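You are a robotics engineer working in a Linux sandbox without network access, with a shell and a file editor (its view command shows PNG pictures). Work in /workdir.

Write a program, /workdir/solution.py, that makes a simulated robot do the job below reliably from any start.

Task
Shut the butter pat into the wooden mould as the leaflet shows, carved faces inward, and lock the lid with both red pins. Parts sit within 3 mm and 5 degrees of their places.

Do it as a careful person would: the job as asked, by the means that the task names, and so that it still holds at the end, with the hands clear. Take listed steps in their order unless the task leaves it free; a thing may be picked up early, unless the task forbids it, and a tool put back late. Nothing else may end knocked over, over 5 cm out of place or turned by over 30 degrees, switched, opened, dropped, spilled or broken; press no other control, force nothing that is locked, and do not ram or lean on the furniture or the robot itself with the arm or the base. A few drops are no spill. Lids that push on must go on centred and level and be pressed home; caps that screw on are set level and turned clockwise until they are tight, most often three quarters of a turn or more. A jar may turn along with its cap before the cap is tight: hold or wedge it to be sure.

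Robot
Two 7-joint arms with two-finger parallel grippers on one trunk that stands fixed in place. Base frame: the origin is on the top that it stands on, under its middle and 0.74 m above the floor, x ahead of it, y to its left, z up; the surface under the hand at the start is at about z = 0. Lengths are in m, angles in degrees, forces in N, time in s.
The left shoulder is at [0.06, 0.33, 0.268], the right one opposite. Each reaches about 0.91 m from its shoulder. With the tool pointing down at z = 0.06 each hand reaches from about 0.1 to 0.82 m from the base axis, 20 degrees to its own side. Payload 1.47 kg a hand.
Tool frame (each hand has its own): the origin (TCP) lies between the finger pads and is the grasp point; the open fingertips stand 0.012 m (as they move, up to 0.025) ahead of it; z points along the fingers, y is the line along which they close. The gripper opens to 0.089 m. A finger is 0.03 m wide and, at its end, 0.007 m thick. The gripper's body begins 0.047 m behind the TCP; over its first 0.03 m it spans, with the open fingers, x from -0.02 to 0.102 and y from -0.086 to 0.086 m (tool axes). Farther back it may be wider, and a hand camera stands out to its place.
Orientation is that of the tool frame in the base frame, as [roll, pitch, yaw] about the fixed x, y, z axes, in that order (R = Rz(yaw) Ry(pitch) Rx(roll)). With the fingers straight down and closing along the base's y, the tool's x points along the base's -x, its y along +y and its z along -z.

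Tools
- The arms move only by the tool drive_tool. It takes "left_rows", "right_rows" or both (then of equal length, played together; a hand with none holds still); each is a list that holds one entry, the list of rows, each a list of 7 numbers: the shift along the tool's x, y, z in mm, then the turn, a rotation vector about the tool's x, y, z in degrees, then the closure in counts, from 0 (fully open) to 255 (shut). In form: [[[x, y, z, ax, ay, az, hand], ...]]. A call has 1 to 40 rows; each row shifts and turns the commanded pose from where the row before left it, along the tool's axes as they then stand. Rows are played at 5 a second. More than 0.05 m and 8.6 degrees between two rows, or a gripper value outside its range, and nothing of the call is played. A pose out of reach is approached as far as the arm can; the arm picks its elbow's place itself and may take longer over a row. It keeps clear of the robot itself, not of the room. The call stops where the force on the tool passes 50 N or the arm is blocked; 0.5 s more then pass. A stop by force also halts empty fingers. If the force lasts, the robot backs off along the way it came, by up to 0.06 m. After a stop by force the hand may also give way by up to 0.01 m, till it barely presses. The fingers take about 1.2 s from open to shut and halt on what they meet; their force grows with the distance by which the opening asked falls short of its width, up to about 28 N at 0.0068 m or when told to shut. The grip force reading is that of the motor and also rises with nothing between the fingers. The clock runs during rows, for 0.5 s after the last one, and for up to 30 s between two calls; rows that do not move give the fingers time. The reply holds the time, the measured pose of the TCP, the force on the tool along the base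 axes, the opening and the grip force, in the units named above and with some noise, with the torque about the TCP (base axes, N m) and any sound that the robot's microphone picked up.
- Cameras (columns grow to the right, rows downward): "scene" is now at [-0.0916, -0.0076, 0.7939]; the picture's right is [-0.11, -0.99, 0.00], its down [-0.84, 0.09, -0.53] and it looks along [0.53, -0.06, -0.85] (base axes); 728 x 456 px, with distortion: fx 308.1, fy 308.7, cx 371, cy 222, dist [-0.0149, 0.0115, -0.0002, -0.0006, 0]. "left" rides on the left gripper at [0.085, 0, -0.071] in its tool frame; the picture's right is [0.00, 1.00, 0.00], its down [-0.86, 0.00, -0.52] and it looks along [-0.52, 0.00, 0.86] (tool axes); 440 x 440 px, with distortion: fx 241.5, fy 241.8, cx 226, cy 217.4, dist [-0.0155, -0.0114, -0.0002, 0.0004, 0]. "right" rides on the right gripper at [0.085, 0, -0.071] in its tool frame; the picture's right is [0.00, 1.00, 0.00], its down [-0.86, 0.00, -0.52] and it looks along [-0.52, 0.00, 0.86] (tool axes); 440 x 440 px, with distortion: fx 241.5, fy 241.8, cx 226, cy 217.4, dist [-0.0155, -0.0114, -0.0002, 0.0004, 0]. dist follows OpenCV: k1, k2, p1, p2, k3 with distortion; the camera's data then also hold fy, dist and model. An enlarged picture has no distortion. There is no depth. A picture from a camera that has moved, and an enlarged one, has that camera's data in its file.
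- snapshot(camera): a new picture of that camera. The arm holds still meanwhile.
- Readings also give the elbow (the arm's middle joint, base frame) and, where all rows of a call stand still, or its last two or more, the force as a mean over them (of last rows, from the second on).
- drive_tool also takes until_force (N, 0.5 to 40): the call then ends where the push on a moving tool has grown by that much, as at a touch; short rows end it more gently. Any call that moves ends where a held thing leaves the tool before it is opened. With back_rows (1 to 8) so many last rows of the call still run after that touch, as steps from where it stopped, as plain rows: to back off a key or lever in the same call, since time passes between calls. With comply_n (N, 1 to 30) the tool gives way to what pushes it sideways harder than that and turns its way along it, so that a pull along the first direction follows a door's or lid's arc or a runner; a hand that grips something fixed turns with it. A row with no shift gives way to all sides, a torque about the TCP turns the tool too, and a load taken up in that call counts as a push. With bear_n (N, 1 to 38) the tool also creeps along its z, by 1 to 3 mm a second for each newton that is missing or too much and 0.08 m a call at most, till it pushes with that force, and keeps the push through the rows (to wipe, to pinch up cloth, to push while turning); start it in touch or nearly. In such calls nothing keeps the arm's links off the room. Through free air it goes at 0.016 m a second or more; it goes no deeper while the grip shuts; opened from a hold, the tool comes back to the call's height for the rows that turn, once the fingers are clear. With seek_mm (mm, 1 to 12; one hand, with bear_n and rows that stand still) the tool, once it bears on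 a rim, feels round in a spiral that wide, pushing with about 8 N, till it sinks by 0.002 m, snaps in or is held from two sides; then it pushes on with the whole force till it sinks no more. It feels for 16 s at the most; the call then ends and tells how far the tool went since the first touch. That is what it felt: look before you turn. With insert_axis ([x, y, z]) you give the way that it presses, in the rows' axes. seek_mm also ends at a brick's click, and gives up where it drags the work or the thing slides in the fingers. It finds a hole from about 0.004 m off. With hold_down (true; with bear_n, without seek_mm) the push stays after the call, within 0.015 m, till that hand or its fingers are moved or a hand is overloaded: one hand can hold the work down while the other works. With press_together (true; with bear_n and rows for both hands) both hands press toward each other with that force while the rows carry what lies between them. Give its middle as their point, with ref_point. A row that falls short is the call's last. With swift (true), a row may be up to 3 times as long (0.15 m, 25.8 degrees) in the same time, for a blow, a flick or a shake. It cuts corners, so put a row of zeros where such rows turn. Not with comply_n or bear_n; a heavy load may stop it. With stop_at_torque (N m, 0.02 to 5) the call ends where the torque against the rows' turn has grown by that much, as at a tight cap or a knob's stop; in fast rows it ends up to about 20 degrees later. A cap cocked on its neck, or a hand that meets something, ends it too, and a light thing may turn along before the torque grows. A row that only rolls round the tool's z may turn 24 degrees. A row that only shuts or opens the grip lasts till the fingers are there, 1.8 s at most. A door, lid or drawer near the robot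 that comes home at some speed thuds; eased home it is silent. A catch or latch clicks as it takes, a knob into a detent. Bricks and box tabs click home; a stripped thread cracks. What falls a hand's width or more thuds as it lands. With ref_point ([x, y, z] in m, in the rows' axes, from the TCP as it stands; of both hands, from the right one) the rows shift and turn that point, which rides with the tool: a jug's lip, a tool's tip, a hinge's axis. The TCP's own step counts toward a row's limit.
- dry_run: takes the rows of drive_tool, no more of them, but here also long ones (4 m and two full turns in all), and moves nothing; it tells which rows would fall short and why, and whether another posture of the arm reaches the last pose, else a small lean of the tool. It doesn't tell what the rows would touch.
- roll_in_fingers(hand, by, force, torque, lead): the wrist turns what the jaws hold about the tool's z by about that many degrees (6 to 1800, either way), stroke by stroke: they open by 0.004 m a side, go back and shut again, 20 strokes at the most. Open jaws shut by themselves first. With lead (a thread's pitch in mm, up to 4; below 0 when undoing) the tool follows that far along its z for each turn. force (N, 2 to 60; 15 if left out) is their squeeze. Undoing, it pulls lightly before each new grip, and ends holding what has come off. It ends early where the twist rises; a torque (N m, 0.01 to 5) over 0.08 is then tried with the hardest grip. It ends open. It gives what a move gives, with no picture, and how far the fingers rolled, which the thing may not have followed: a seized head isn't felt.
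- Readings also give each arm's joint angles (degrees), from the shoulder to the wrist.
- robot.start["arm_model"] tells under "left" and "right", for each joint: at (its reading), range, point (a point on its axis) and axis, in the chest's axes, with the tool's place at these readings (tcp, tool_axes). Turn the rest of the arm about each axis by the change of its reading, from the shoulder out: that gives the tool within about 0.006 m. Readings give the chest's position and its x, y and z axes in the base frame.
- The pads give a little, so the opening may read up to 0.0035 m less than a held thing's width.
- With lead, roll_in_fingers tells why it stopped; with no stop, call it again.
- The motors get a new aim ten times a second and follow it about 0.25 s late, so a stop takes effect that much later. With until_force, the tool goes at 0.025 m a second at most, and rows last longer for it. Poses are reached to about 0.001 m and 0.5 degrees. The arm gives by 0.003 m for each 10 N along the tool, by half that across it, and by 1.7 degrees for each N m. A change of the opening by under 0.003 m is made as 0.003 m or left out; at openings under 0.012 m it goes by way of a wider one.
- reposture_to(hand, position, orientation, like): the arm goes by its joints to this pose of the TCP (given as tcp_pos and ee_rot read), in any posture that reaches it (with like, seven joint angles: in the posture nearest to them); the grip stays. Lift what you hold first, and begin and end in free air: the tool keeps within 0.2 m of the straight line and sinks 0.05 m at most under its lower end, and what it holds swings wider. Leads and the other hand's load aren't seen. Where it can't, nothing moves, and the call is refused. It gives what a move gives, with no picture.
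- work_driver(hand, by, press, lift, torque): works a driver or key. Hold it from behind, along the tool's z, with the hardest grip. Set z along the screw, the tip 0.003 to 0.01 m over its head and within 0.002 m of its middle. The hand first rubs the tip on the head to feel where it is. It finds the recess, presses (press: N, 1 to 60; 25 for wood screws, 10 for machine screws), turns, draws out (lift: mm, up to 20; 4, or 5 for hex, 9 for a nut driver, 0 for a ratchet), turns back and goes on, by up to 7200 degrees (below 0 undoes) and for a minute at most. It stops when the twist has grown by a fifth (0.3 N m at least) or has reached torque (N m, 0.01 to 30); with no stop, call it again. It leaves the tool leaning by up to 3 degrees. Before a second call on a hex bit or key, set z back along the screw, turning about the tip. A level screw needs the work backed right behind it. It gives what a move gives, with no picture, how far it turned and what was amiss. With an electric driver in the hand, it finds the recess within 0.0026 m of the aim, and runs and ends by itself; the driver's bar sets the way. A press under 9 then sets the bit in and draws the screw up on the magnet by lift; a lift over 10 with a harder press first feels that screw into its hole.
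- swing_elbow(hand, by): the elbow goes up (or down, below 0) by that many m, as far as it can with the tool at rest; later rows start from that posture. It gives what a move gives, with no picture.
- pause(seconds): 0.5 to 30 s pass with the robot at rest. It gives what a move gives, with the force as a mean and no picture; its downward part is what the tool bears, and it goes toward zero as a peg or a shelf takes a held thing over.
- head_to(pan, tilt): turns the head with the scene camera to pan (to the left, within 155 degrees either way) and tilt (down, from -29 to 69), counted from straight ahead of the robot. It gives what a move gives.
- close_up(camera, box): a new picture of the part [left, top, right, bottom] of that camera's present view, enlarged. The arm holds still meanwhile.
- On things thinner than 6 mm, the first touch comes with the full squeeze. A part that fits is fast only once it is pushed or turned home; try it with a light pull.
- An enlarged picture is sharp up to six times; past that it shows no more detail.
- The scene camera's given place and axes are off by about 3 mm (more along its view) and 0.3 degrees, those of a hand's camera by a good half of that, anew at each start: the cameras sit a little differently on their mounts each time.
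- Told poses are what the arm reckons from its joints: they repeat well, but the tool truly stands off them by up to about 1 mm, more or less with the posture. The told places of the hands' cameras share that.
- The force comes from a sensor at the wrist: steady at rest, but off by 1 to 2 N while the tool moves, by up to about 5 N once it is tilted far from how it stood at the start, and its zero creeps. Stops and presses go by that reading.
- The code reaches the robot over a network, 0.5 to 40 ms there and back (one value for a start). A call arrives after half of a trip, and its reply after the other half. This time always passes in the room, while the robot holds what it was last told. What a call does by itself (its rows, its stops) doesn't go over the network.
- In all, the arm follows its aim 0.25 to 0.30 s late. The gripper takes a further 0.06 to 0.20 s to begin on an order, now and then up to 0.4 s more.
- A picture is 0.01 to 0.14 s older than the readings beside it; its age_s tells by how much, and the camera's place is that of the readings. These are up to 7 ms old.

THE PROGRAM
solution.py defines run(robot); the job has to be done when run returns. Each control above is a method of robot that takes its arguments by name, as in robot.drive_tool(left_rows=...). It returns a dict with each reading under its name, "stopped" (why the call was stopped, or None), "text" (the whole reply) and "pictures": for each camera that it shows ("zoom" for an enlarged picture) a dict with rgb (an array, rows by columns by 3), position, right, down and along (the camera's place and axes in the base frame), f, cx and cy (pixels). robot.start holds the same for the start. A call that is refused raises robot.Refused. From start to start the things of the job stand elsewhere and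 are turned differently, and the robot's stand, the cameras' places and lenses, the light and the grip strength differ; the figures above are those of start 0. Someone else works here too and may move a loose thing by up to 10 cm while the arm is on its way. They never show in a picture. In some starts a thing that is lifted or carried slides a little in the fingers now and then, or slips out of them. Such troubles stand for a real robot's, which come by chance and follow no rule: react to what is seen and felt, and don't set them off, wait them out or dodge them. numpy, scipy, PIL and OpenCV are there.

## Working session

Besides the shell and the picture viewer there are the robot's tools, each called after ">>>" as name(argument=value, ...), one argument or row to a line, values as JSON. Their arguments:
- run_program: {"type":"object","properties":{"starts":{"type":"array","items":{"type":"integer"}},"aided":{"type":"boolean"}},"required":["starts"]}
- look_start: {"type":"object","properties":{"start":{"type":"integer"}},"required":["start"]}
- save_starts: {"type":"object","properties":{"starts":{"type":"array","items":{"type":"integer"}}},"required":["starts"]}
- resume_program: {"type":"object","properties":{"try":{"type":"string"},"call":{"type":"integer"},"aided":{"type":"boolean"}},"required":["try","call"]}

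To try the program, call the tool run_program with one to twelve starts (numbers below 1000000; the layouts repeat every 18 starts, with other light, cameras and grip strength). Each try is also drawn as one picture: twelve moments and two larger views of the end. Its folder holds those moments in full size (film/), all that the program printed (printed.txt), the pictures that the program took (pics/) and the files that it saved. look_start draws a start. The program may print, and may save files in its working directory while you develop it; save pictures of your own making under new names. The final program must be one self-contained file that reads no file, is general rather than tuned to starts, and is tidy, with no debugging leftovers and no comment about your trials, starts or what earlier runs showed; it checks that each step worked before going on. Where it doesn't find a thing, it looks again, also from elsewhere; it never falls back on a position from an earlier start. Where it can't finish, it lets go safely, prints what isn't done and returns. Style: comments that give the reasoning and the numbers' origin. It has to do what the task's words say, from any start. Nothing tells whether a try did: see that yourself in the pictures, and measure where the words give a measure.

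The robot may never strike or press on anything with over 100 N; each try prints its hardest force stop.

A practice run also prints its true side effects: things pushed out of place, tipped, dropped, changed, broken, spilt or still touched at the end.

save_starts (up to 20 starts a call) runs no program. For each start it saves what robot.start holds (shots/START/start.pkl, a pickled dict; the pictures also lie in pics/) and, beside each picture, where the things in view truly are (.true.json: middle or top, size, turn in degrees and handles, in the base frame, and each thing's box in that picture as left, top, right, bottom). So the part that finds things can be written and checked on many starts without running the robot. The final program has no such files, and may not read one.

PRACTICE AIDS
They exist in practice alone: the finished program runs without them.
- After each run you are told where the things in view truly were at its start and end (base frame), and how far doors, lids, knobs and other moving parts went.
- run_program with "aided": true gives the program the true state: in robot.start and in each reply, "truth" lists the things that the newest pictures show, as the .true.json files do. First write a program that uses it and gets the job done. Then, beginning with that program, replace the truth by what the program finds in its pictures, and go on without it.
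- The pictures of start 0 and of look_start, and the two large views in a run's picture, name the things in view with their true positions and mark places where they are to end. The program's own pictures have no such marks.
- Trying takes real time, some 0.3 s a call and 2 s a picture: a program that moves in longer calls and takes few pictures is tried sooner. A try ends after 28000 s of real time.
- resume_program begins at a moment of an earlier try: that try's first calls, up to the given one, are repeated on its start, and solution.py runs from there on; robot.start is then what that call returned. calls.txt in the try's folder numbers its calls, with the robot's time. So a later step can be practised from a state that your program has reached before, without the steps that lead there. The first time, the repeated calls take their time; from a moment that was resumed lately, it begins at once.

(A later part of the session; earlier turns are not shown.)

```bash
cd /workdir/dev; cat table.py
```

```text
from see import *


# ---------------------------------------------------------------------------------------------
# What lies where
# ---------------------------------------------------------------------------------------------

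SIDES = ("tall side", "low side")
PARTS = SIDES + ("lid", "butter", "pin")
# The part of the table that the hands can reach.
TABLE = np.array([(0.03, -0.72), (0.95, 0.6)])
# For each kind: the turn after which it looks the same again, the height (mm) at which it is
# kept (on the table, on the 10 mm board or rack, in a cradle), and the least score of a find.
KINDS = {"leaflet": (360, 0, 0.36), "base": (180, 0, 0.36), "board": (360, 0, 0.18), "rack": (180, 0, 0.2),
         "tall side": (180, 10, 0.4), "low side": (180, 10, 0.45), "lid": (180, 10, 0.36),
         "butter": (1, 10, 0.27), "pin": (180, 27, 0.36)}
ROUND_ABOUT = {"pin": 0, "butter": 2}       # the axis about which a turn doesn't show


class Thing(Body):
    def __init__(self, kind):
        super().__init__(SHAPES[kind], None)        # no pose while it isn't found
        self.kind = kind
        self.faced = kind not in SIDES              # a side's pose has the carved face on +y once this is set
        self.seat = None                            # its pose on the base once it is fitted
        self.held = False
        self.last = None                            # where it was last, if it has gone missing
        self.fallen = False                         # it may lie any way round, and on anything


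def attitudes(kind):
    """Lists of the ways in which a part may lie, as turns: first on level ground, then propped up on something."""
    if kind in ROUND_ABOUT:
        level, tilts = (0, 90) if kind == "butter" else (0,), itertools.product((0,), range(0, 91, 15))
        level = [(0, pitch) for pitch in level]
    else:
        level, tilts = ((0, 0), (90, 0)) if kind in SIDES else ((0, 0),), itertools.product(range(0, 181, 18), (0, 18, -18, 38, -38, 62, -62))
    return [[turn(Y, pitch) @ turn(X, roll) for roll, pitch in group] for group in (level, [tilt for tilt in tilts if tilt not in level])]


def levelled(thing, T):
    """The same pose of a round part, turned so that its y axis is level and its z axis doesn't point down."""
    if thing.kind not in ROUND_ABOUT:
        return T
    axis = T[:3, ROUND_ABOUT[thing.kind]] * (1 if thing.kind == "pin" or T[2, 2] > 0 else -1)
    y = unit(np.cross(Z, axis + 1e-6 * X))
    R = np.c_[axis, y, np.cross(axis, y)] if thing.kind == "pin" else np.c_[np.cross(y, axis), y, axis]
    return pose(apply(T, thing.shape.middle), R) @ shift(*-thing.shape.middle)


def joined(bodies):
    """One shape made of several, for the search."""
    return Shape([apply(body.T, hull.points) / MM for body in bodies for hull in body.shape.hulls], 5)


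class Table:
    def __init__(self):
        self.things = [Thing(kind) for kind in KINDS for _ in range(2 if kind in SIDES or kind == "pin" else 1)]
        self.leaflet, self.base, self.board, self.rack = self.things[:4]
        self.moulds = {}

    def known(self, but=None):
        return [thing for thing in self.things if thing.T is not None and thing is not but]

    def standing(self, but=None):
        return [thing for thing in self.known(but) if not thing.held]

    def loose(self, *kinds):
        return [thing for thing in self.standing() if thing.kind in kinds and thing.seat is None]

    def fitted(self, *kinds):
        return [thing for thing in self.things if thing.seat is not None and (not kinds or thing.kind in kinds)]

    def put(self, thing, T):
        """Sets a pose; what is fitted to the thing or stands on it goes along."""
        if thing is self.base:
            for part in self.fitted():
                part.T = None if T is None else T @ part.seat
        elif thing in (self.board, self.rack) and thing.T is not None and T is not None:
            for part in self.loose(*PARTS):
                if self.over(thing, part.middle):
                    part.T = T @ inv(thing.T) @ part.T
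        thing.T = T

    def lose(self, thing):
        thing.last = thing.middle
        self.put(thing, None)
        thing.held, thing.faced, thing.seat = False, thing.kind not in SIDES, None

    def over(self, tray, point):
        return tray.T is not None and tray.shape.distance(apply(inv(tray.T), np.r_[point[:2], 5 * MM])) < 0

    def play(self, thing):
        """How far a resting thing's pose may be from a level guess. Lid and butter may lie aslant on
        the board's edge; sides and pins show too little of their height and tilt to leave them free."""
        if thing.fallen:        # it was measured from two sides
            return spread(2, 2)
        if thing.kind in ("lid", "butter"):
            return spread(5, (6, 6, 3))
        if thing.kind == "pin":
            return spread((5, 5, 1), (1, 0.5, 4))
        return spread((5, 5, 0.7), (1, 0.3, 3) if thing.kind in SIDES else (0.2, 0.2, 3))

    def match(self, thing, T, views, sigma=None, reach=4 * MM, whole=False):
        """Fits a thing's edges; with `whole`, the base's together with those of what is fitted to it."""
        sigma = np.array(self.play(thing) if sigma is None else sigma)
        if thing.kind in ROUND_ABOUT:
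            sigma[3 + ROUND_ABOUT[thing.kind]] = 1e-4
        others = [other for other in self.known(thing) if other.kind != "leaflet" or thing.kind != "board"]
        if whole and thing is self.base:
            return fit(self.outline(thing), T, views, sigma, [other for other in others if other.seat is None], reach)
        return fit(thing.shape, T, views, sigma, others, reach)

    def cradle(self, point, turned=0):
        """The pose of a pin in the cradle at that point, if there is one."""
        cradles = [self.board.T @ turn(Z, turned) @ shift(x * MM, -65 * MM, 27 * MM) @ turn(Z, 90) for x in CRADLES]
        return next((T for T in cradles if np.linalg.norm(T[:3, 3] - point) < 0.015), None)

    def rested(self, thing, T, view):
        """One view hardly tells a thing's height, so this slides it along the line of sight till it
        rests on what is under it: the table, the board, the rack or a cradle."""
        height, trays = KINDS[thing.kind][1] * MM, (self.board, self.rack)
        if height and all(tray.T is not None for tray in trays):
            ray = T[:3, 3] - view.eye
            kept = T[:3, 3] + ray * (height - T[2, 3]) / ray[2]
            if thing.kind != "pin" or all(self.cradle(kept, turned) is None for turned in (0, 180)):
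                height = 10 * MM * any(self.over(tray, kept) for tray in trays) - thing.shape.low[2]
        ray = T[:3, 3] - view.eye
        return shift(*(ray * (height - T[2, 3]) / ray[2])) @ T

    def taken(self, thing, T):
        """Whether another thing is known to be where this one would be."""
        middle = apply(T, thing.shape.middle)
        flat = ("board", "rack", "base")
        return any(np.linalg.norm(other.middle - middle) < (0.12 if thing.kind in flat and other.kind in flat else 0.025)
                   for other in self.standing(thing) if (other.kind in flat) == (thing.kind in flat))

    # ----- close by

    def track(self, thing, view, within):
        """Updates a thing that is within that distance of its last pose; tells whether it was there."""
        found = self.match(thing, thing.T, [view])
        if thing.fallen:
            found = max(found, self.match(thing, thing.T, [view], reach=8 * MM), key=lambda f: f.merit)
        elif found.merit < 0.75:
            search = Search(view, thing.T[:2, 3] - within, thing.T[:2, 3] + within, 2 * MM if within < 0.05 else 3 * MM, thing.shape.radius + 0.02)
            yaws = heading(thing.T) + (np.arange(-12, 13, 2) if within < 0.05 else np.arange(-60, 61, 3)) * (thing.kind != "butter")
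            rest = shift(z=self.rested(thing, thing.T, view)[2, 3])
            starts = [self.rested(thing, T, view) for _, T in likeliest([search], self.outline(thing), rest, np.unique(yaws), count=3)]
            if thing is self.base and self.fitted():
                starts = [self.match(thing, T, [view], whole=True).T for T in starts]
            finds = [self.match(thing, T, [view]) for T in starts if not self.taken(thing, T)]
            found = max([found] + finds, key=lambda f: f.merit)
        if found.merit < 0.58:
            return False
        self.put(thing, found.T)
        return True

    def track_around(self, thing, view):
        """Updates a thing and its neighbours; tells whether it, and the rack that holds it, were there."""
        near = [other for other in self.standing() if other.seat is None and other is not self.leaflet
                and np.linalg.norm(other.middle - thing.middle) < other.shape.radius + 0.06]
        there = {other: self.track(other, view, 0.02) for other in near}
        return there[thing] and (thing.kind not in SIDES or there.get(self.rack, True))

    def outline(self, thing):
        """The shape to search for: the base with what is fitted to it."""
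        parts = tuple(self.fitted())
        if thing is not self.base or not parts:
            return thing.shape
        if parts not in self.moulds:
            self.moulds[parts] = joined([Body(thing.shape, np.eye(4))] + [Body(part.shape, part.seat) for part in parts])
        return self.moulds[parts]

    # ----- anywhere

    def candidates(self, thing, search):
        """Lists of (score, pose): first where the thing is kept before use, then from all of the table."""
        period, height, _ = KINDS[thing.kind]
        shapes = [(self.outline(thing), period, COLOURS[thing.kind])]
        if thing.kind in SIDES and self.rack.T is not None:
            yield [(1.0, self.rack.T @ shift(0, y * MM, 10 * MM)) for y in SLOTS]
        if thing is self.base and self.fitted():
            shapes = [(self.outline(thing), 360, None)]
        if thing is self.rack and len(self.fitted()) < 3:       # the sides hide most of it, so it is sought with them
            sides = [Body(SHAPES[kind], shift(0, y * MM, 10 * MM)) for kind, y in zip(2 * SIDES, SLOTS)]
            shapes.insert(0, (joined([Body(thing.shape, np.eye(4))] + sides), 360, None))
        for shape, period, colour in shapes:
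            # The yaw's step moves the outline by one cell or so.
            yaws = np.arange(0, period, np.clip(math.degrees(1.25 * search.cell / np.linalg.norm(shape.high[:2])), 2, 8))
            best = likeliest([search], shape, shift(z=height * MM), yaws, colour, 10 if thing.kind in SIDES else 5)
            yield [(score, self.rested(thing, T, search.view)) for score, T in best]

    def seek(self, thing, search, least):
        """The best fit of a thing that matches at least that well, or None."""
        for starts in self.candidates(thing, search):
            finds = [(score, self.match(thing, T, [search.view], reach=5 * MM, whole=True))
                     for score, T in starts if score > KINDS[thing.kind][2] and not self.taken(thing, T)]
            finds = [(score * (0.5 + f.match), f) for score, f in finds if f.match > least and not self.taken(thing, f.T)]
            if finds:
                return max(finds, key=lambda find: find[0])[1]
        return None

    def survey(self, view, low, high):
        """Seeks, in that rectangle of the table, what is missing and what the view doesn't show where it was."""
        search = Search(view, low, high, 4 * MM, 0.24)
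        for thing in self.things:
            if thing.held or thing.seat is not None or thing.fallen and thing.T is not None:
                continue
            least = 0.7 if thing.kind in SIDES else 0.3
            if thing.T is not None:
                there = self.match(thing, thing.T, [view], reach=7 * MM, whole=True)
                if there.seen < 0.15 or there.match > 0.6:
                    continue
                least = max(least, there.match + 0.15)
            found = self.seek(thing, search, least)
            if found and (thing.T is None or apart(thing.T, found.T)[0] > 0.02):
                thing.T, thing.faced, thing.fallen = None, thing.kind not in SIDES, False
                self.put(thing, found.T)
        self.cradle_pins()
        self.read_faces(view)

    def rummage(self, thing, views, spot):
        """Seeks a part, however it lies, within 0.15 m of the spot; tells whether it is there."""
        searches = [Search(view, spot[:2] - 0.15, spot[:2] + 0.15, 3.5 * MM, 0.09, steepest=0.8) for view in views]
        shape, others, finds = thing.shape, self.standing(thing), []
        lifts = np.array([0, 10, 20, 32, 46, 62, 78, 90]) * MM      # up to the lid's top
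        for turns in attitudes(thing.kind):
            starts = []
            for R in turns:
                rest = R @ shift(*-shape.middle)
                rest[2, 3] -= apply(rest, shape.corners)[:, 2].min()
                starts += likeliest(searches, shape, rest, np.arange(0, 360, 7.5), COLOURS[thing.kind], 4, lifts)
            for _, T in sorted(starts, key=lambda start: -start[0])[:30]:
                found = self.match(thing, self.match(thing, T, views, spread(8, 10), 8 * MM).T, views, spread(4, 5), 3 * MM)
                points = apply(found.T, shape.points)
                gap = min([points[:, 2].min()] + [other.shape.distance(apply(inv(other.T), points)).min() for other in others])
                if -3.5 * MM < gap < 4 * MM and not self.taken(thing, found.T):        # it neither floats nor sticks in something
                    finds.append(found)
            best = max(finds, key=lambda f: (f.merit - 0.45) * (0.3 + f.seen), default=None)
            if best and best.merit > 0.8:
                break
        if best is None or best.merit < 0.58:
            return False
        thing.T, thing.faced, thing.fallen = levelled(thing, best.T), thing.kind not in SIDES, True
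        return True

    def cradle_pins(self):
        """The board's outline is the same either way round, and a far pin is a few pixels: each sets the other right."""
        if self.board.T is not None:
            if any(self.cradle(pin.middle, 180) is not None for pin in self.loose("pin")):
                self.board.T = self.board.T @ turn(Z, 180)
            for pin in self.loose("pin"):
                cradle = self.cradle(pin.middle)
                pin.T = pin.T if cradle is None or pin.fallen else cradle

    def read_faces(self, view):
        for side in self.standing():
            if not side.faced:
                found = self.match(side, side.T, [view])
                face = found.match > 0.65 and carved_face(view, side.kind, found.T, self.known(side))
                if face:
                    side.T, side.faced = found.T @ turn(Z, 90 - 90 * face), True

    def sort_sides(self, view):
        """From a slant, tall and low sides can be told apart, and their faces read."""
        if self.rack.T is not None:
            self.track(self.rack, view, 0.02)
        unread = [side for side in self.loose(*SIDES) if not side.faced]
        places = [side.T for side in unread]

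        def merit(order):
            for side, T in zip(unread, order):
                side.T = T
            return sum(self.match(side, side.T, [view]).match for side in unread)

        talls = sum(side.kind == SIDES[0] for side in unread)
        orders = [[places[i] for i in chosen + tuple(set(range(len(places))) - set(chosen))]
                  for chosen in itertools.combinations(range(len(places)), talls)]
        merit(max(orders, key=merit))
        self.read_faces(view)
```

```bash
cd /workdir/dev; cat arm.py rig.py
```

```text
from geo import *


# ---------------------------------------------------------------------------------------------
# The hand (mm, tool frame), measured in pictures taken by the other hand's camera
# ---------------------------------------------------------------------------------------------

WIDEST = 88.7 * MM


def fingertip(opening):
    """How far the fingertips stand ahead of the TCP: they swing on 55 mm links."""
    return math.sqrt((56 * MM) ** 2 - (opening / 2 - 9 * MM) ** 2) - 31.5 * MM


def finger_pieces(opening, length=42):
    """One finger's end: the plate with the pad and the narrower rib behind it."""
    h, t = opening / 2 / MM, fingertip(opening) / MM
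    return [box((-15.5, 15.5), (h + 0.3, h + 7.15), (t - length, t)), box((-9.4, 9.4), (h + 7.15, h + 12.8), (t - length, t - 11.3))]


def hand_pieces(opening):
    h, t = opening / 2 / MM, fingertip(opening) / MM
    knee_y, knee_z = np.interp(h, (5, 13, 27, 44), (55, 61, 74, 86)), np.interp(h, (5, 13, 27, 44), (-40, -44, -52, -66))

    def link(half_width, outline):
        return [(x, y, z) for x in (-half_width, half_width) for y, z in outline]

    links = [link(14, [(h + 1, t - 42), (h + 16, t - 40), (h + 19, t - 46), (40, -58), (10, -58)]),
             link(9, [(h + 17, t - 42), (h + 10, t - 52), (knee_y, knee_z), (knee_y - 10, knee_z - 16)])]
    return mirrored(finger_pieces(opening) + links, 1) + [box((-24, 32), (-53, 53), (-150, -45))]


@functools.lru_cache(None)
def hand_shape(opening_mm):
    """What the hand hides from its own camera."""
    return Shape(hand_pieces(opening_mm * MM), spacing=None)


@functools.lru_cache(None)
def hand_points(opening_mm):
    """Points, 4 mm apart, on the edges of the hand with its camera, for checks of close fits."""
    extras = [box((73, 106), (-20, 20), (-100, -62)), box((-58, -24), (-19, 19), (-118, -79))]
    points = []
    for piece in hand_pieces(opening_mm * MM) + extras:
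        hull = ConvexHull(np.array(piece) * MM)
        for i, j in {tuple(sorted(e)) for s in hull.simplices for e in itertools.combinations(s, 2)}:
            a, b = hull.points[[i, j]]
            points.append(np.linspace(a, b, 2 + int(np.linalg.norm(b - a) / (4 * MM))))
    points = np.unique(np.concatenate(points).round(5), axis=0)
    return points[points[:, 2] > -0.12]


def hand_gap(T, opening, bodies):
    """The least distance between the hand at T and the bodies or the table."""
    points = apply(T, hand_points(round(opening / MM)))
    gap = points[:, 2].min()
    for body in bodies:
        local = apply(inv(body.T), points)
        local = local[((local > body.shape.corners.min(0) - 0.02) & (local < body.shape.corners.max(0) + 0.02)).all(1)]
        if len(local):
            gap = min(gap, body.shape.distance(local).min())
    return min(gap, 0.02)


# ---------------------------------------------------------------------------------------------
# The arms: kinematics, postures and paths
# ---------------------------------------------------------------------------------------------

# robot.start["arm_model"] turned back to all joints at zero, where the arm points straight up
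# and its joints turn about z and y by turns. The left arm is the right one's mirror image.
UPPER_ARM, FOREARM, WRIST = np.array([[52.5, 0, 293], [-77.5, 0, 342.5], [-76, 0, 247]]) * MM
TOOL_AT_ZERO = np.diag([-1.0, -1, 1])

# Balls that fill the links, laid over the scene camera's pictures: link, centre from the
# shoulder, elbow or wrist (mm, link axes), radius.
LINK_BALLS = np.array([
    (0, 0, 0, -235, 65), (0, 0, 0, -165, 55), (0, 0, 0, -100, 55), (0, 0, 0, -45, 55), (0, 0, 10, 0, 58),
    (1, 0, 85, 0, 54), (1, 0, 85, 55, 50), (1, 0, 80, 110, 54), (1, 0, 10, 115, 56), (1, 0, 0, 170, 52),
    (2, -45, 0, -70, 52), (2, -15, 0, -20, 56), (2, 0, 0, 10, 52),
    (3, 0, -80, 0, 52), (3, -38, -80, 42, 50), (3, -72, -75, 80, 50), (3, -77, -5, 85, 52), (3, -77, 0, 140, 47),
    (4, 0, 0, -150, 46), (4, 0, 0, -100, 46), (4, 0, 25, -55, 48), (4, 0, 45, 0, 46),
    (5, 0, -25, 0, 48), (5, -40, -15, 0, 48), (5, -76, 0, 5, 50), (5, -76, 0, 60, 45)], float)
# The head's post and neck (x, y, z, radius; m).
NECK = np.array([(0, 0, z, 0.06) for z in (0.02, 0.1, 0.18, 0.26, 0.34)]
                + [(-0.025 * k, 0, 0.34 + 0.09 * k, 0.06) for k in range(1, 5)] + [(-0.11, 0, 0.8, 0.1)])
# Out to the side and high up, the shoulder's bulge to the rear: clear of the view and of the other arm.
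PARKED = np.radians([90, -15, -165, 75, 0, 92, 0])


def about(axis, angle):
    c, s, o = np.cos(angle), np.sin(angle), np.zeros_like(angle)
    rows = [c, o, s, o, o + 1, o, -s, o, c] if axis == "y" else [c, -s, o, s, c, o, o, o, o + 1]
    return np.stack(rows, -1).reshape(np.shape(angle) + (3, 3))


def ball_gaps(a, b):
    """Distances between two sets of balls (..., n, 4) and (..., m, 4)."""
    squares = (a[..., :3] ** 2).sum(-1)[..., None] + (b[..., :3] ** 2).sum(-1)[..., None, :] \
        - 2 * a[..., :3] @ np.swapaxes(b[..., :3], -1, -2)
    return np.sqrt(np.maximum(squares, 0)) - a[..., 3:] - b[..., None, :, 3]


def between(A, B, step, degrees):
    """Poses on the straight way from A (left out) to B."""
    way = untwist(inv(A) @ B)
    count = max(1, math.ceil(max(np.linalg.norm(way[:3]) / step, np.linalg.norm(way[3:]) / math.radians(degrees)) - 1e-6))
    return [A @ twist(way * k / count) for k in range(1, count + 1)]


class Chain:
    """One arm's geometry. Postures are arrays (..., 7) in radians."""

    def __init__(self, name, start):
        side = 1 if name == "right" else -1
        model = start["arm_model"][name]
        self.shoulder = np.array(start["chest position"]) + model["point"][0]
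        self.sense = np.array([side, 1, side, 1, side, 1, side])
        self.limits = np.radians(model["range"])
        self.limits[3, 1] = math.radians(170)      # here the forearm meets the upper arm
        self.link = LINK_BALLS[:, 0].astype(int)
        self.centres = LINK_BALLS[:, 1:4] * [1, side, 1] * MM

    def frames(self, q):
        q = q * self.sense
        R = list(itertools.accumulate((about("zy"[i % 2], q[..., i]) for i in range(7)), np.matmul))
        elbow = self.shoulder + R[2] @ UPPER_ARM
        wrist = elbow + R[3] @ FOREARM
        origins = [self.shoulder + 0 * elbow] * 3 + [elbow, wrist, wrist, wrist + R[5] @ WRIST]
        return np.stack(R, -3), np.stack(origins, -2)

    def tool(self, q):
        R, origins = self.frames(q)
        return pose(origins[6], R[6] @ TOOL_AT_ZERO)

    def jacobian(self, R, origins):
        axes = np.stack([R[..., i, :, 2 - i % 2] for i in range(7)], -2) * self.sense[:, None]
        return np.swapaxes(np.concatenate([np.cross(axes, origins[..., 6:, :] - origins), axes], -1), -1, -2)

    def solve(self, T):
        """All postures that reach T, with the last joint in steps of 2 degrees."""
        q7 = np.radians(np.arange(-174, 175, 2.0))
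        R6 = T[:3, :3] @ TOOL_AT_ZERO @ about("z", -q7)
        span = T[:3, 3] - R6 @ WRIST - self.shoulder
        a, b = np.linalg.norm(UPPER_ARM), np.linalg.norm(FOREARM)
        bend = ((span ** 2).sum(1) - a * a - b * b) / (2 * a * b)
        q4 = np.arccos(bend.clip(-1, 1)) + math.atan2(*UPPER_ARM[::2]) - math.atan2(*FOREARM[::2])
        span4, span6 = about("y", -q4) @ UPPER_ARM + FOREARM, np.einsum("nji,nj->ni", R6, span)
        lean = span4[:, 2] / np.hypot(span6[:, 0], span6[:, 2])
        found = []
        for wrist_way, shoulder_way in itertools.product((1, -1), repeat=2):
            q6 = np.arctan2(-span6[:, 0], span6[:, 2]) + wrist_way * np.arccos(lean.clip(-1, 1))
            span5 = np.einsum("nij,nj->ni", about("y", q6), span6)
            q5 = np.arctan2(span4[:, 1], span4[:, 0]) - np.arctan2(span5[:, 1], span5[:, 0])
            R3 = shoulder_way * R6 @ about("y", -q6) @ about("z", -q5) @ about("y", -q4)
            q1, q3 = np.arctan2(R3[:, 1, 2], R3[:, 0, 2]), np.arctan2(R3[:, 2, 1], -R3[:, 2, 0])
            q2 = shoulder_way * np.arccos((shoulder_way * R3[:, 2, 2]).clip(-1, 1))
            found.append(np.stack([q1, q2, q3, q4, q5, q6, q7], 1)[(abs(bend) < 1) & (abs(lean) < 1)])
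        q = (np.concatenate(found) * self.sense + np.pi) % (2 * np.pi) - np.pi
        return q[self.play(q) > 0]

    def follow(self, q, T):
        """The postures that drive_tool ends in: it moves the joints as little as it can."""
        for _ in range(3):
            R, origins = self.frames(q)
            error = np.c_[T[:3, 3] - origins[:, 6],
                          Rot.from_matrix(T[:3, :3] @ np.swapaxes(R[:, 6] @ TOOL_AT_ZERO, 1, 2)).as_rotvec()]
            J = self.jacobian(R, origins)
            Jt = np.swapaxes(J, 1, 2)
            q = q + (Jt @ np.linalg.solve(J @ Jt + 1e-5 * np.eye(6), error[..., None]))[..., 0]
        return q, np.linalg.norm(error, axis=1) < 2e-3

    def play(self, q):
        """Degrees left to the nearest joint limit."""
        return np.degrees(np.minimum(q - self.limits[:, 0], self.limits[:, 1] - q).min(-1))

    def strain(self, q):
        """0 for an easy posture; grows near limits and singular postures, and with a low elbow."""
        R, origins = self.frames(q)
        ease = np.linalg.svd(self.jacobian(R, origins) * np.array([[1], [1], [1], [0.3], [0.3], [0.3]]), compute_uv=False)[..., -1]
        play = self.play(q)
        strain = (np.maximum(0, 25 - play) / 12) ** 2 + (np.maximum(0, 0.09 - ease) / 0.035) ** 2 \
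            + (np.maximum(0, 0.42 - origins[..., 3, 2]) / 0.1) ** 2 + 0.1 * (q[..., 2] ** 2 + q[..., 4] ** 2)
        return np.where((play > 3) & (ease > 0.025), strain, np.inf)

    def balls(self, q, carried):
        """The links' balls, then those that ride on the tool, in the base frame."""
        R, origins = self.frames(q)
        anchor = np.array([0, 0, 3, 3, 4, 4])[self.link]
        links = origins[..., anchor, :] + (R[..., self.link, :, :] @ self.centres[..., None])[..., 0]
        riding = origins[..., 6:, :] + carried[:, :3] @ np.swapaxes(R[..., 6, :, :] @ TOOL_AT_ZERO, -1, -2)
        centres = np.concatenate([links, riding], -2)
        radii = np.r_[LINK_BALLS[:, 4] * MM, carried[:, 3]]
        return np.concatenate([centres, np.broadcast_to(radii[:, None], centres.shape[:-1] + (1,))], -1)

    def self_gap(self, balls):
        """The least distance between links that aren't neighbours, and to the neck."""
        link = np.r_[self.link, np.full(balls.shape[-2] - len(self.link), 7)]
        gaps = ball_gaps(balls, balls[..., :len(self.link), :])
        gaps = np.where(link[:, None] - self.link >= 3, gaps, 1)
        return np.minimum(gaps.min((-1, -2)), ball_gaps(balls, NECK).min((-1, -2)))


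def hand_balls(opening):
    h = opening / 2 / MM
    one_side = [(0, h + 5, 6, 25), (0, h + 12, -22, 22), (0, h + 32, -48, 24), (4, 25, -75, 42)]
    middle = [(0, 0, -130, 52), (88, 0, -80, 27), (52, 0, -108, 16), (-42, 0, -98, 28)]
    return np.concatenate([one_side, np.array(one_side) * [1, -1, 1, 1], middle]) * MM


def room_gap(balls, bodies):
    """The least distance of each set of balls from the table and the bodies."""
    gaps = balls[..., 2] - balls[..., 3]
    for body in bodies:
        near = np.linalg.norm(balls[..., :3] - apply(body.T, body.shape.middle), axis=-1) < body.shape.radius + 0.12
        if near.any():
            distance = body.shape.distance(apply(inv(body.T), balls[near][:, :3])) - balls[near][:, 3]
            gaps[near] = np.minimum(gaps[near], distance)
    return gaps.min(-1)
from arm import *
from see import *


class Trouble(Exception):
    """A step didn't work."""


class Arm(Chain):
    """One arm: its latest readings and its moves."""

    def __init__(self, rig, name):
        super().__init__(name, rig.robot.start)
        self.rig, self.name = rig, name
        self.note(rig.robot.start)
        self.aim = self.T               # the commanded pose, from which rows are counted
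        self.closure = 0
        self.load = None                # what the hand holds: a Body in the tool frame
        self.lens = inv(self.T) @ View(rig.robot.start["pictures"][name]).T      # the camera's pose as told
        self.correction = np.eye(4)     # and how it truly sits
        self.calibrated = False
        self.parked = self.balls(PARKED, hand_balls(WIDEST))

    def note(self, reply):
        def read(key):
            return np.array(reply[f"{self.name}_{key}"], float)

        self.T = pose(read("tcp_pos"), Rot.from_euler("xyz", read("ee_rot"), degrees=True).as_matrix())
        self.q = np.radians(read("joint angles"))
        self.opening, self.squeeze = float(read("opening")), float(read("finger_force"))
        self.force = read("wrist_force")

    @property
    def other(self):
        return next(arm for arm in self.rig.arms if arm is not self)

    def riders(self, opening=None, load=None):
        """Balls in the tool frame for the hand and for a load."""
        balls = hand_balls(self.opening if opening is None else opening)
        if load is not None:
            points = apply(load.T, load.shape.points[::len(load.shape.points) // 40])
            balls = np.r_[balls, np.c_[points, np.full(len(points), 8 * MM)]]
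        return balls

    def standing(self):
        return self.balls(self.q, self.riders(load=self.load))

    # ----- straight moves

    def rows(self, poses):
        steps = [untwist(inv(A) @ B) for A, B in zip([self.aim] + poses, poses)]
        return [[*map(float, v[:3] / MM), *map(float, np.degrees(v[3:])), self.closure] for v in steps]

    def drive(self, poses, **options):
        """One row for each pose. Returns why the hand didn't get there, or None."""
        for i in range(0, len(poses), 40):
            part = poses[i:i + 40]
            reply = self.rig.call("drive_tool", **{f"{self.name}_rows": [self.rows(part)]}, **options)
            distance, angle = apart(self.T, part[-1])
            stop = reply["stopped"] or ("it fell short" if distance > 4 * MM or angle > 2 else None)
            self.aim = self.T if stop else part[-1]
            if stop:
                return stop
        return None

    def feel(self, T, force):
        """Goes slowly to T; tells whether something stopped the hand on the way."""
        return self.drive(between(self.aim, T, 5 * MM, 3), until_force=force) is not None

    def move(self, *poses):
        """Straight moves through free air."""
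        stop = self.drive([T for A, B in zip((self.aim,) + poses, poses) for T in between(A, B, 0.025, 7)])
        if stop:
            raise Trouble(f"the {self.name} hand was stopped: {stop}")

    def creep(self, T, force):
        """Like feel, but true to 0.3 mm or so. The joints lag by up to a millimetre, much the same all
        along a slow move, so each step is aimed off by what the readings showed after the last."""
        start, lag = self.aim, np.zeros(6)
        way = unit(T[:3, 3] - start[:3, 3]) @ T[:3, :3]
        for goal in between(start, T, 2.5 * MM, 2):
            if self.drive([goal @ twist(-lag)], until_force=force):
                return True
            error = untwist(inv(goal) @ self.T)
            error[:3] -= way * (error[:3] @ way)
            lag += 0.7 * error
        return False

    def drag(self, offset, force):
        """Bears down on what is just under the fingertips, and shifts it."""
        rows = self.rows([self.aim] * 10 + between(self.aim, shift(*offset) @ self.aim, 1 * MM, 2))
        self.rig.call("drive_tool", **{f"{self.name}_rows": [rows]}, bear_n=force)
        self.aim = self.T

    def set_opening(self, opening):
        closure = int(round(255 * (1 - opening / WIDEST)))
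        if closure != self.closure:
            self.closure = closure
            if self.drive([self.aim]):      # a grip that settles can pass for a loss, which ends the call early
                self.drive([self.aim])

    # ----- choosing postures

    def costs(self, q, riders, bodies, avoid=None):
        """How bad each posture is; infinite if a link comes within 10 mm of anything. The other
        arm counts as parked, unless its balls are given."""
        balls = self.balls(q, riders)
        avoid = self.other.parked if avoid is None else avoid
        gap = np.minimum.reduce([self.self_gap(balls), ball_gaps(balls, avoid).min((1, 2)) - 0.005,
                                 self.rig.gap(balls[:, 10:len(LINK_BALLS)], bodies) - 0.005])
        return np.where(gap > 0.01, self.strain(q) + (np.maximum(0, 0.04 - gap) / 0.02) ** 2, np.inf)

    def flow(self, q, poses, riders, bodies):
        """Where the straight ways through the poses take each of the postures q, and the worst cost on the way."""
        q, worst = np.array(q), np.zeros(len(q))
        for T in (T for A, B in zip(poses, poses[1:]) for T in between(A, B, 0.04, 12)):
            alive = np.isfinite(worst)
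            if not alive.any():
                break
            q[alive], reached = self.follow(q[alive], T)
            worst[alive] = np.maximum(worst[alive], np.where(reached, self.costs(q[alive], riders, bodies), np.inf))
        return q, worst

    def postures(self, poses, riders, bodies, avoid=None):
        """A dozen unlike postures at poses[0] from which the ways through the other poses are free, and their costs."""
        q = self.solve(poses[-1])
        if len(q) == 0:
            return q, np.zeros(0)
        q = q[np.argsort(self.strain(q))[:160]]
        costs, chosen = self.costs(q, riders, bodies, avoid), []
        for i in np.argsort(costs):
            if np.isfinite(costs[i]) and len(chosen) < 12 and all(abs(q[i] - q[j]).max() > 0.35 for j in chosen):
                chosen.append(i)
        q, worst = self.flow(q[chosen], poses[::-1], riders, bodies)
        worst = np.maximum(worst, costs[chosen])
        return q[np.isfinite(worst)], worst[np.isfinite(worst)]

    # ----- free moves by the joints

    def route(self, goal, bodies):
        """Postures to pass on the way to `goal`, found by growing random trees from both ends."""
        riders, other = self.riders(load=self.load), self.other.standing()

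        def gap(q):
            balls = self.balls(q, riders)
            return np.minimum.reduce([self.self_gap(balls) + 0.005, ball_gaps(balls, other).min((1, 2)) - 0.01,
                                      self.rig.gap(balls[:, 10:], bodies), (balls[:, 10:, 2] - balls[:, 10:, 3]).min(1) - 0.05])

        ends = np.array([self.q, goal])
        allowed = np.minimum(gap(ends) - 0.003, 0.025)
        lean = max(0.9 if self.load else 1.7, *(np.arccos(-self.frames(ends)[0][:, 6, 2, 2]) + 0.15))

        def free(a, b):
            q = np.linspace(a, b, 2 + int(abs(b - a).max() / 0.035))
            # Ends that are closer to something than 25 mm may be left at that distance.
            needed = np.minimum(0.025, (allowed + 0.05 * abs(q[:, None] - ends).max(2)).min(1))
            return (-self.frames(q)[0][:, 6, 2, 2] > math.cos(lean)).all() and (gap(q) > needed).all()

        if free(*ends):
            return [goal]
        random = np.random.default_rng(0)
        trees = [[ends[0]], [ends[1]]], [[None], [None]]
        for attempt in range(1500):
            side = attempt % 2
            nodes, others = trees[0][side], trees[0][1 - side]
            wish = ends[0] + random.random() * (ends[1] - ends[0]) + random.normal(0, 0.25 + attempt / 1200, 7)
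            wish = wish.clip(self.limits[:, 0] + 0.1, self.limits[:, 1] - 0.1)
            near = int(np.linalg.norm(np.array(nodes) - wish, axis=1).argmin())
            new = nodes[near] + (wish - nodes[near]) * min(1, 0.6 / abs(wish - nodes[near]).max())
            if not free(nodes[near], new):
                continue
            nodes.append(new)
            trees[1][side].append(near)
            meet = int(np.linalg.norm(np.array(others) - new, axis=1).argmin())
            if free(new, others[meet]):
                halves = []
                for tree, i in ((0, meet if side else len(nodes) - 1), (1, len(nodes) - 1 if side else meet)):
                    halves.append([])
                    while i is not None:
                        halves[-1].append(trees[0][tree][i])
                        i = trees[1][tree][i]
                way, short = halves[0][::-1] + halves[1], []
                while len(way) > 1:
                    way = way[next(k for k in range(len(way) - 1, 0, -1) if k == 1 or free(way[0], way[k])):]
                    short.append(way[0])
                return short
        return None

    def legs(self, a, b):
        """Splits a joint move till each leg keeps to reposture_to's corridor with room to spare."""
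        places = self.frames(np.linspace(a, b, 15))[1][:, 6]
        straight = np.linspace(places[0], places[-1], 15)
        if np.linalg.norm(places - straight, axis=1).max() < 0.14 and places[:, 2].min() > straight[:, 2].min() - 0.035:
            return [b]
        return self.legs(a, (a + b) / 2) + self.legs((a + b) / 2, b)

    def reposture(self, q, splits=4):
        """One leg. Where the robot finds no way, it is given shorter ones; a very short one is as good as straight."""
        T = self.tool(q)
        try:
            reply = self.rig.call("reposture_to", hand=self.name, position=T[:3, 3].tolist(), like=np.degrees(q).tolist(),
                                  orientation=Rot.from_matrix(T[:3, :3]).as_euler("xyz", degrees=True).tolist())
        except Trouble:
            if abs(q - self.q).max() < 0.25:
                return self.move(T)
            if not splits:
                raise
            self.reposture((self.q + q) / 2, splits - 1)
            return self.reposture(q, splits - 1)
        if reply["stopped"]:
            raise Trouble(f"the {self.name} arm was stopped: {reply['stopped']}")
        self.aim = T

    def travel(self, goal, bodies):
        if abs(goal - self.q).max() < (0.15 if goal is PARKED else 0.02):
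            return
        route = self.route(goal, bodies)
        if route is None:
            raise Trouble(f"no free way for the {self.name} arm")
        for q in [leg for a, b in zip([self.q] + route, route) for leg in self.legs(a, b)]:
            self.reposture(q)

    # ----- pictures

    def look(self, points=None):
        """A picture from the hand's camera, enlarged round the points if there are any."""
        if points is None:
            picture = self.rig.call("snapshot", camera=self.name)["pictures"][self.name]
        else:
            lens = self.rig.robot.start["pictures"][self.name]
            picture = self.rig.close_up(self.name, lens, self.T @ self.lens, points)
        hands = [Body(hand_shape(round(arm.opening / MM)), arm.T) for arm in self.rig.arms]
        return View(picture, self.correction, hands)

    def calibrate(self):
        """Finds how the camera sits on its mount from the outline of the wide open fingers."""
        self.set_opening(WIDEST)
        ends = np.array(mirrored(finger_pieces(WIDEST, 28), 1)) * MM
        view = self.look(apply(self.T, ends.reshape(-1, 3)))
        fingers = Shape(apply(inv(self.lens), ends) / MM, 1)
        fingers.sharp[:] = False        # black on black: only the outline shows
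        view.blockers = []
        # The mounts are said to be off by about 1.5 mm, more along the view, and by 0.15 degrees.
        found = fit(fingers, view.T, [view], spread((1.2, 1.2, 2.5), 0.15))
        if found.match > 0.45:
            self.correction, self.calibrated = inv(found.T) @ view.T, True


class Rig:
    """The robot with both arms."""

    def __init__(self, robot):
        self.robot = robot
        self.arms = [Arm(self, "left"), Arm(self, "right")]
        self.area = None                # the corners of the table's part that is known to be clear

    def call(self, control, **arguments):
        try:
            reply = getattr(self.robot, control)(**arguments)
        except self.robot.Refused as refusal:
            raise Trouble(f"{control} was refused: {refusal}") from None
        if "left_tcp_pos" in reply:
            for arm in self.arms:
                arm.note(reply)
                if reply["stopped"]:        # then the robot aims for where it stands
                    arm.aim = arm.T
        return reply

    def gap(self, balls, bodies):
        """Room round the balls. Where the cameras haven't surveyed, things up to 0.3 m tall may stand."""
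        outside = 1.0 if self.area is None else np.maximum(self.area[0] - balls[..., :2], balls[..., :2] - self.area[1]).max(-1)
        return np.minimum(room_gap(balls, bodies), np.maximum(-outside, balls[..., 2] - 0.3 - balls[..., 3]).min(-1))

    def close_up(self, camera, lens, T, points):
        local = apply(inv(T), points)
        uv = [lens["cx"], lens["cy"]] + lens["f"] * local[:, :2] / np.maximum(local[:, 2:], 0.02)
        size = np.array(lens["rgb"].shape[1::-1])
        low, high = uv.min(0).clip(0, size), uv.max(0).clip(0, size)
        half = size / 2 * np.clip(((high - low + 12) / size).max(), 1 / 6, 1)     # no more detail past 6 times
        middle = ((low + high) / 2).clip(half, size - half)
        corners = [int(v) for v in np.r_[middle - half, middle + half]]
        return self.call("close_up", camera=camera, box=corners)["pictures"]["zoom"]

    def overview(self):
        """The scene camera's view of the whole table, from four pictures enlarged 2.5 times."""
        self.call("head_to", pan=0, tilt=60)
        wide = View(self.call("snapshot", camera="scene")["pictures"]["scene"])
        tiles = [View(self.call("close_up", camera="scene", box=[u, v, u + 291, v + 182])["pictures"]["zoom"])
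                 for u in (95, 360) for v in (50, 185)]
        return mosaic(wide, tiles).cover(np.concatenate([arm.standing() for arm in self.arms] + [NECK[:5]]))
```

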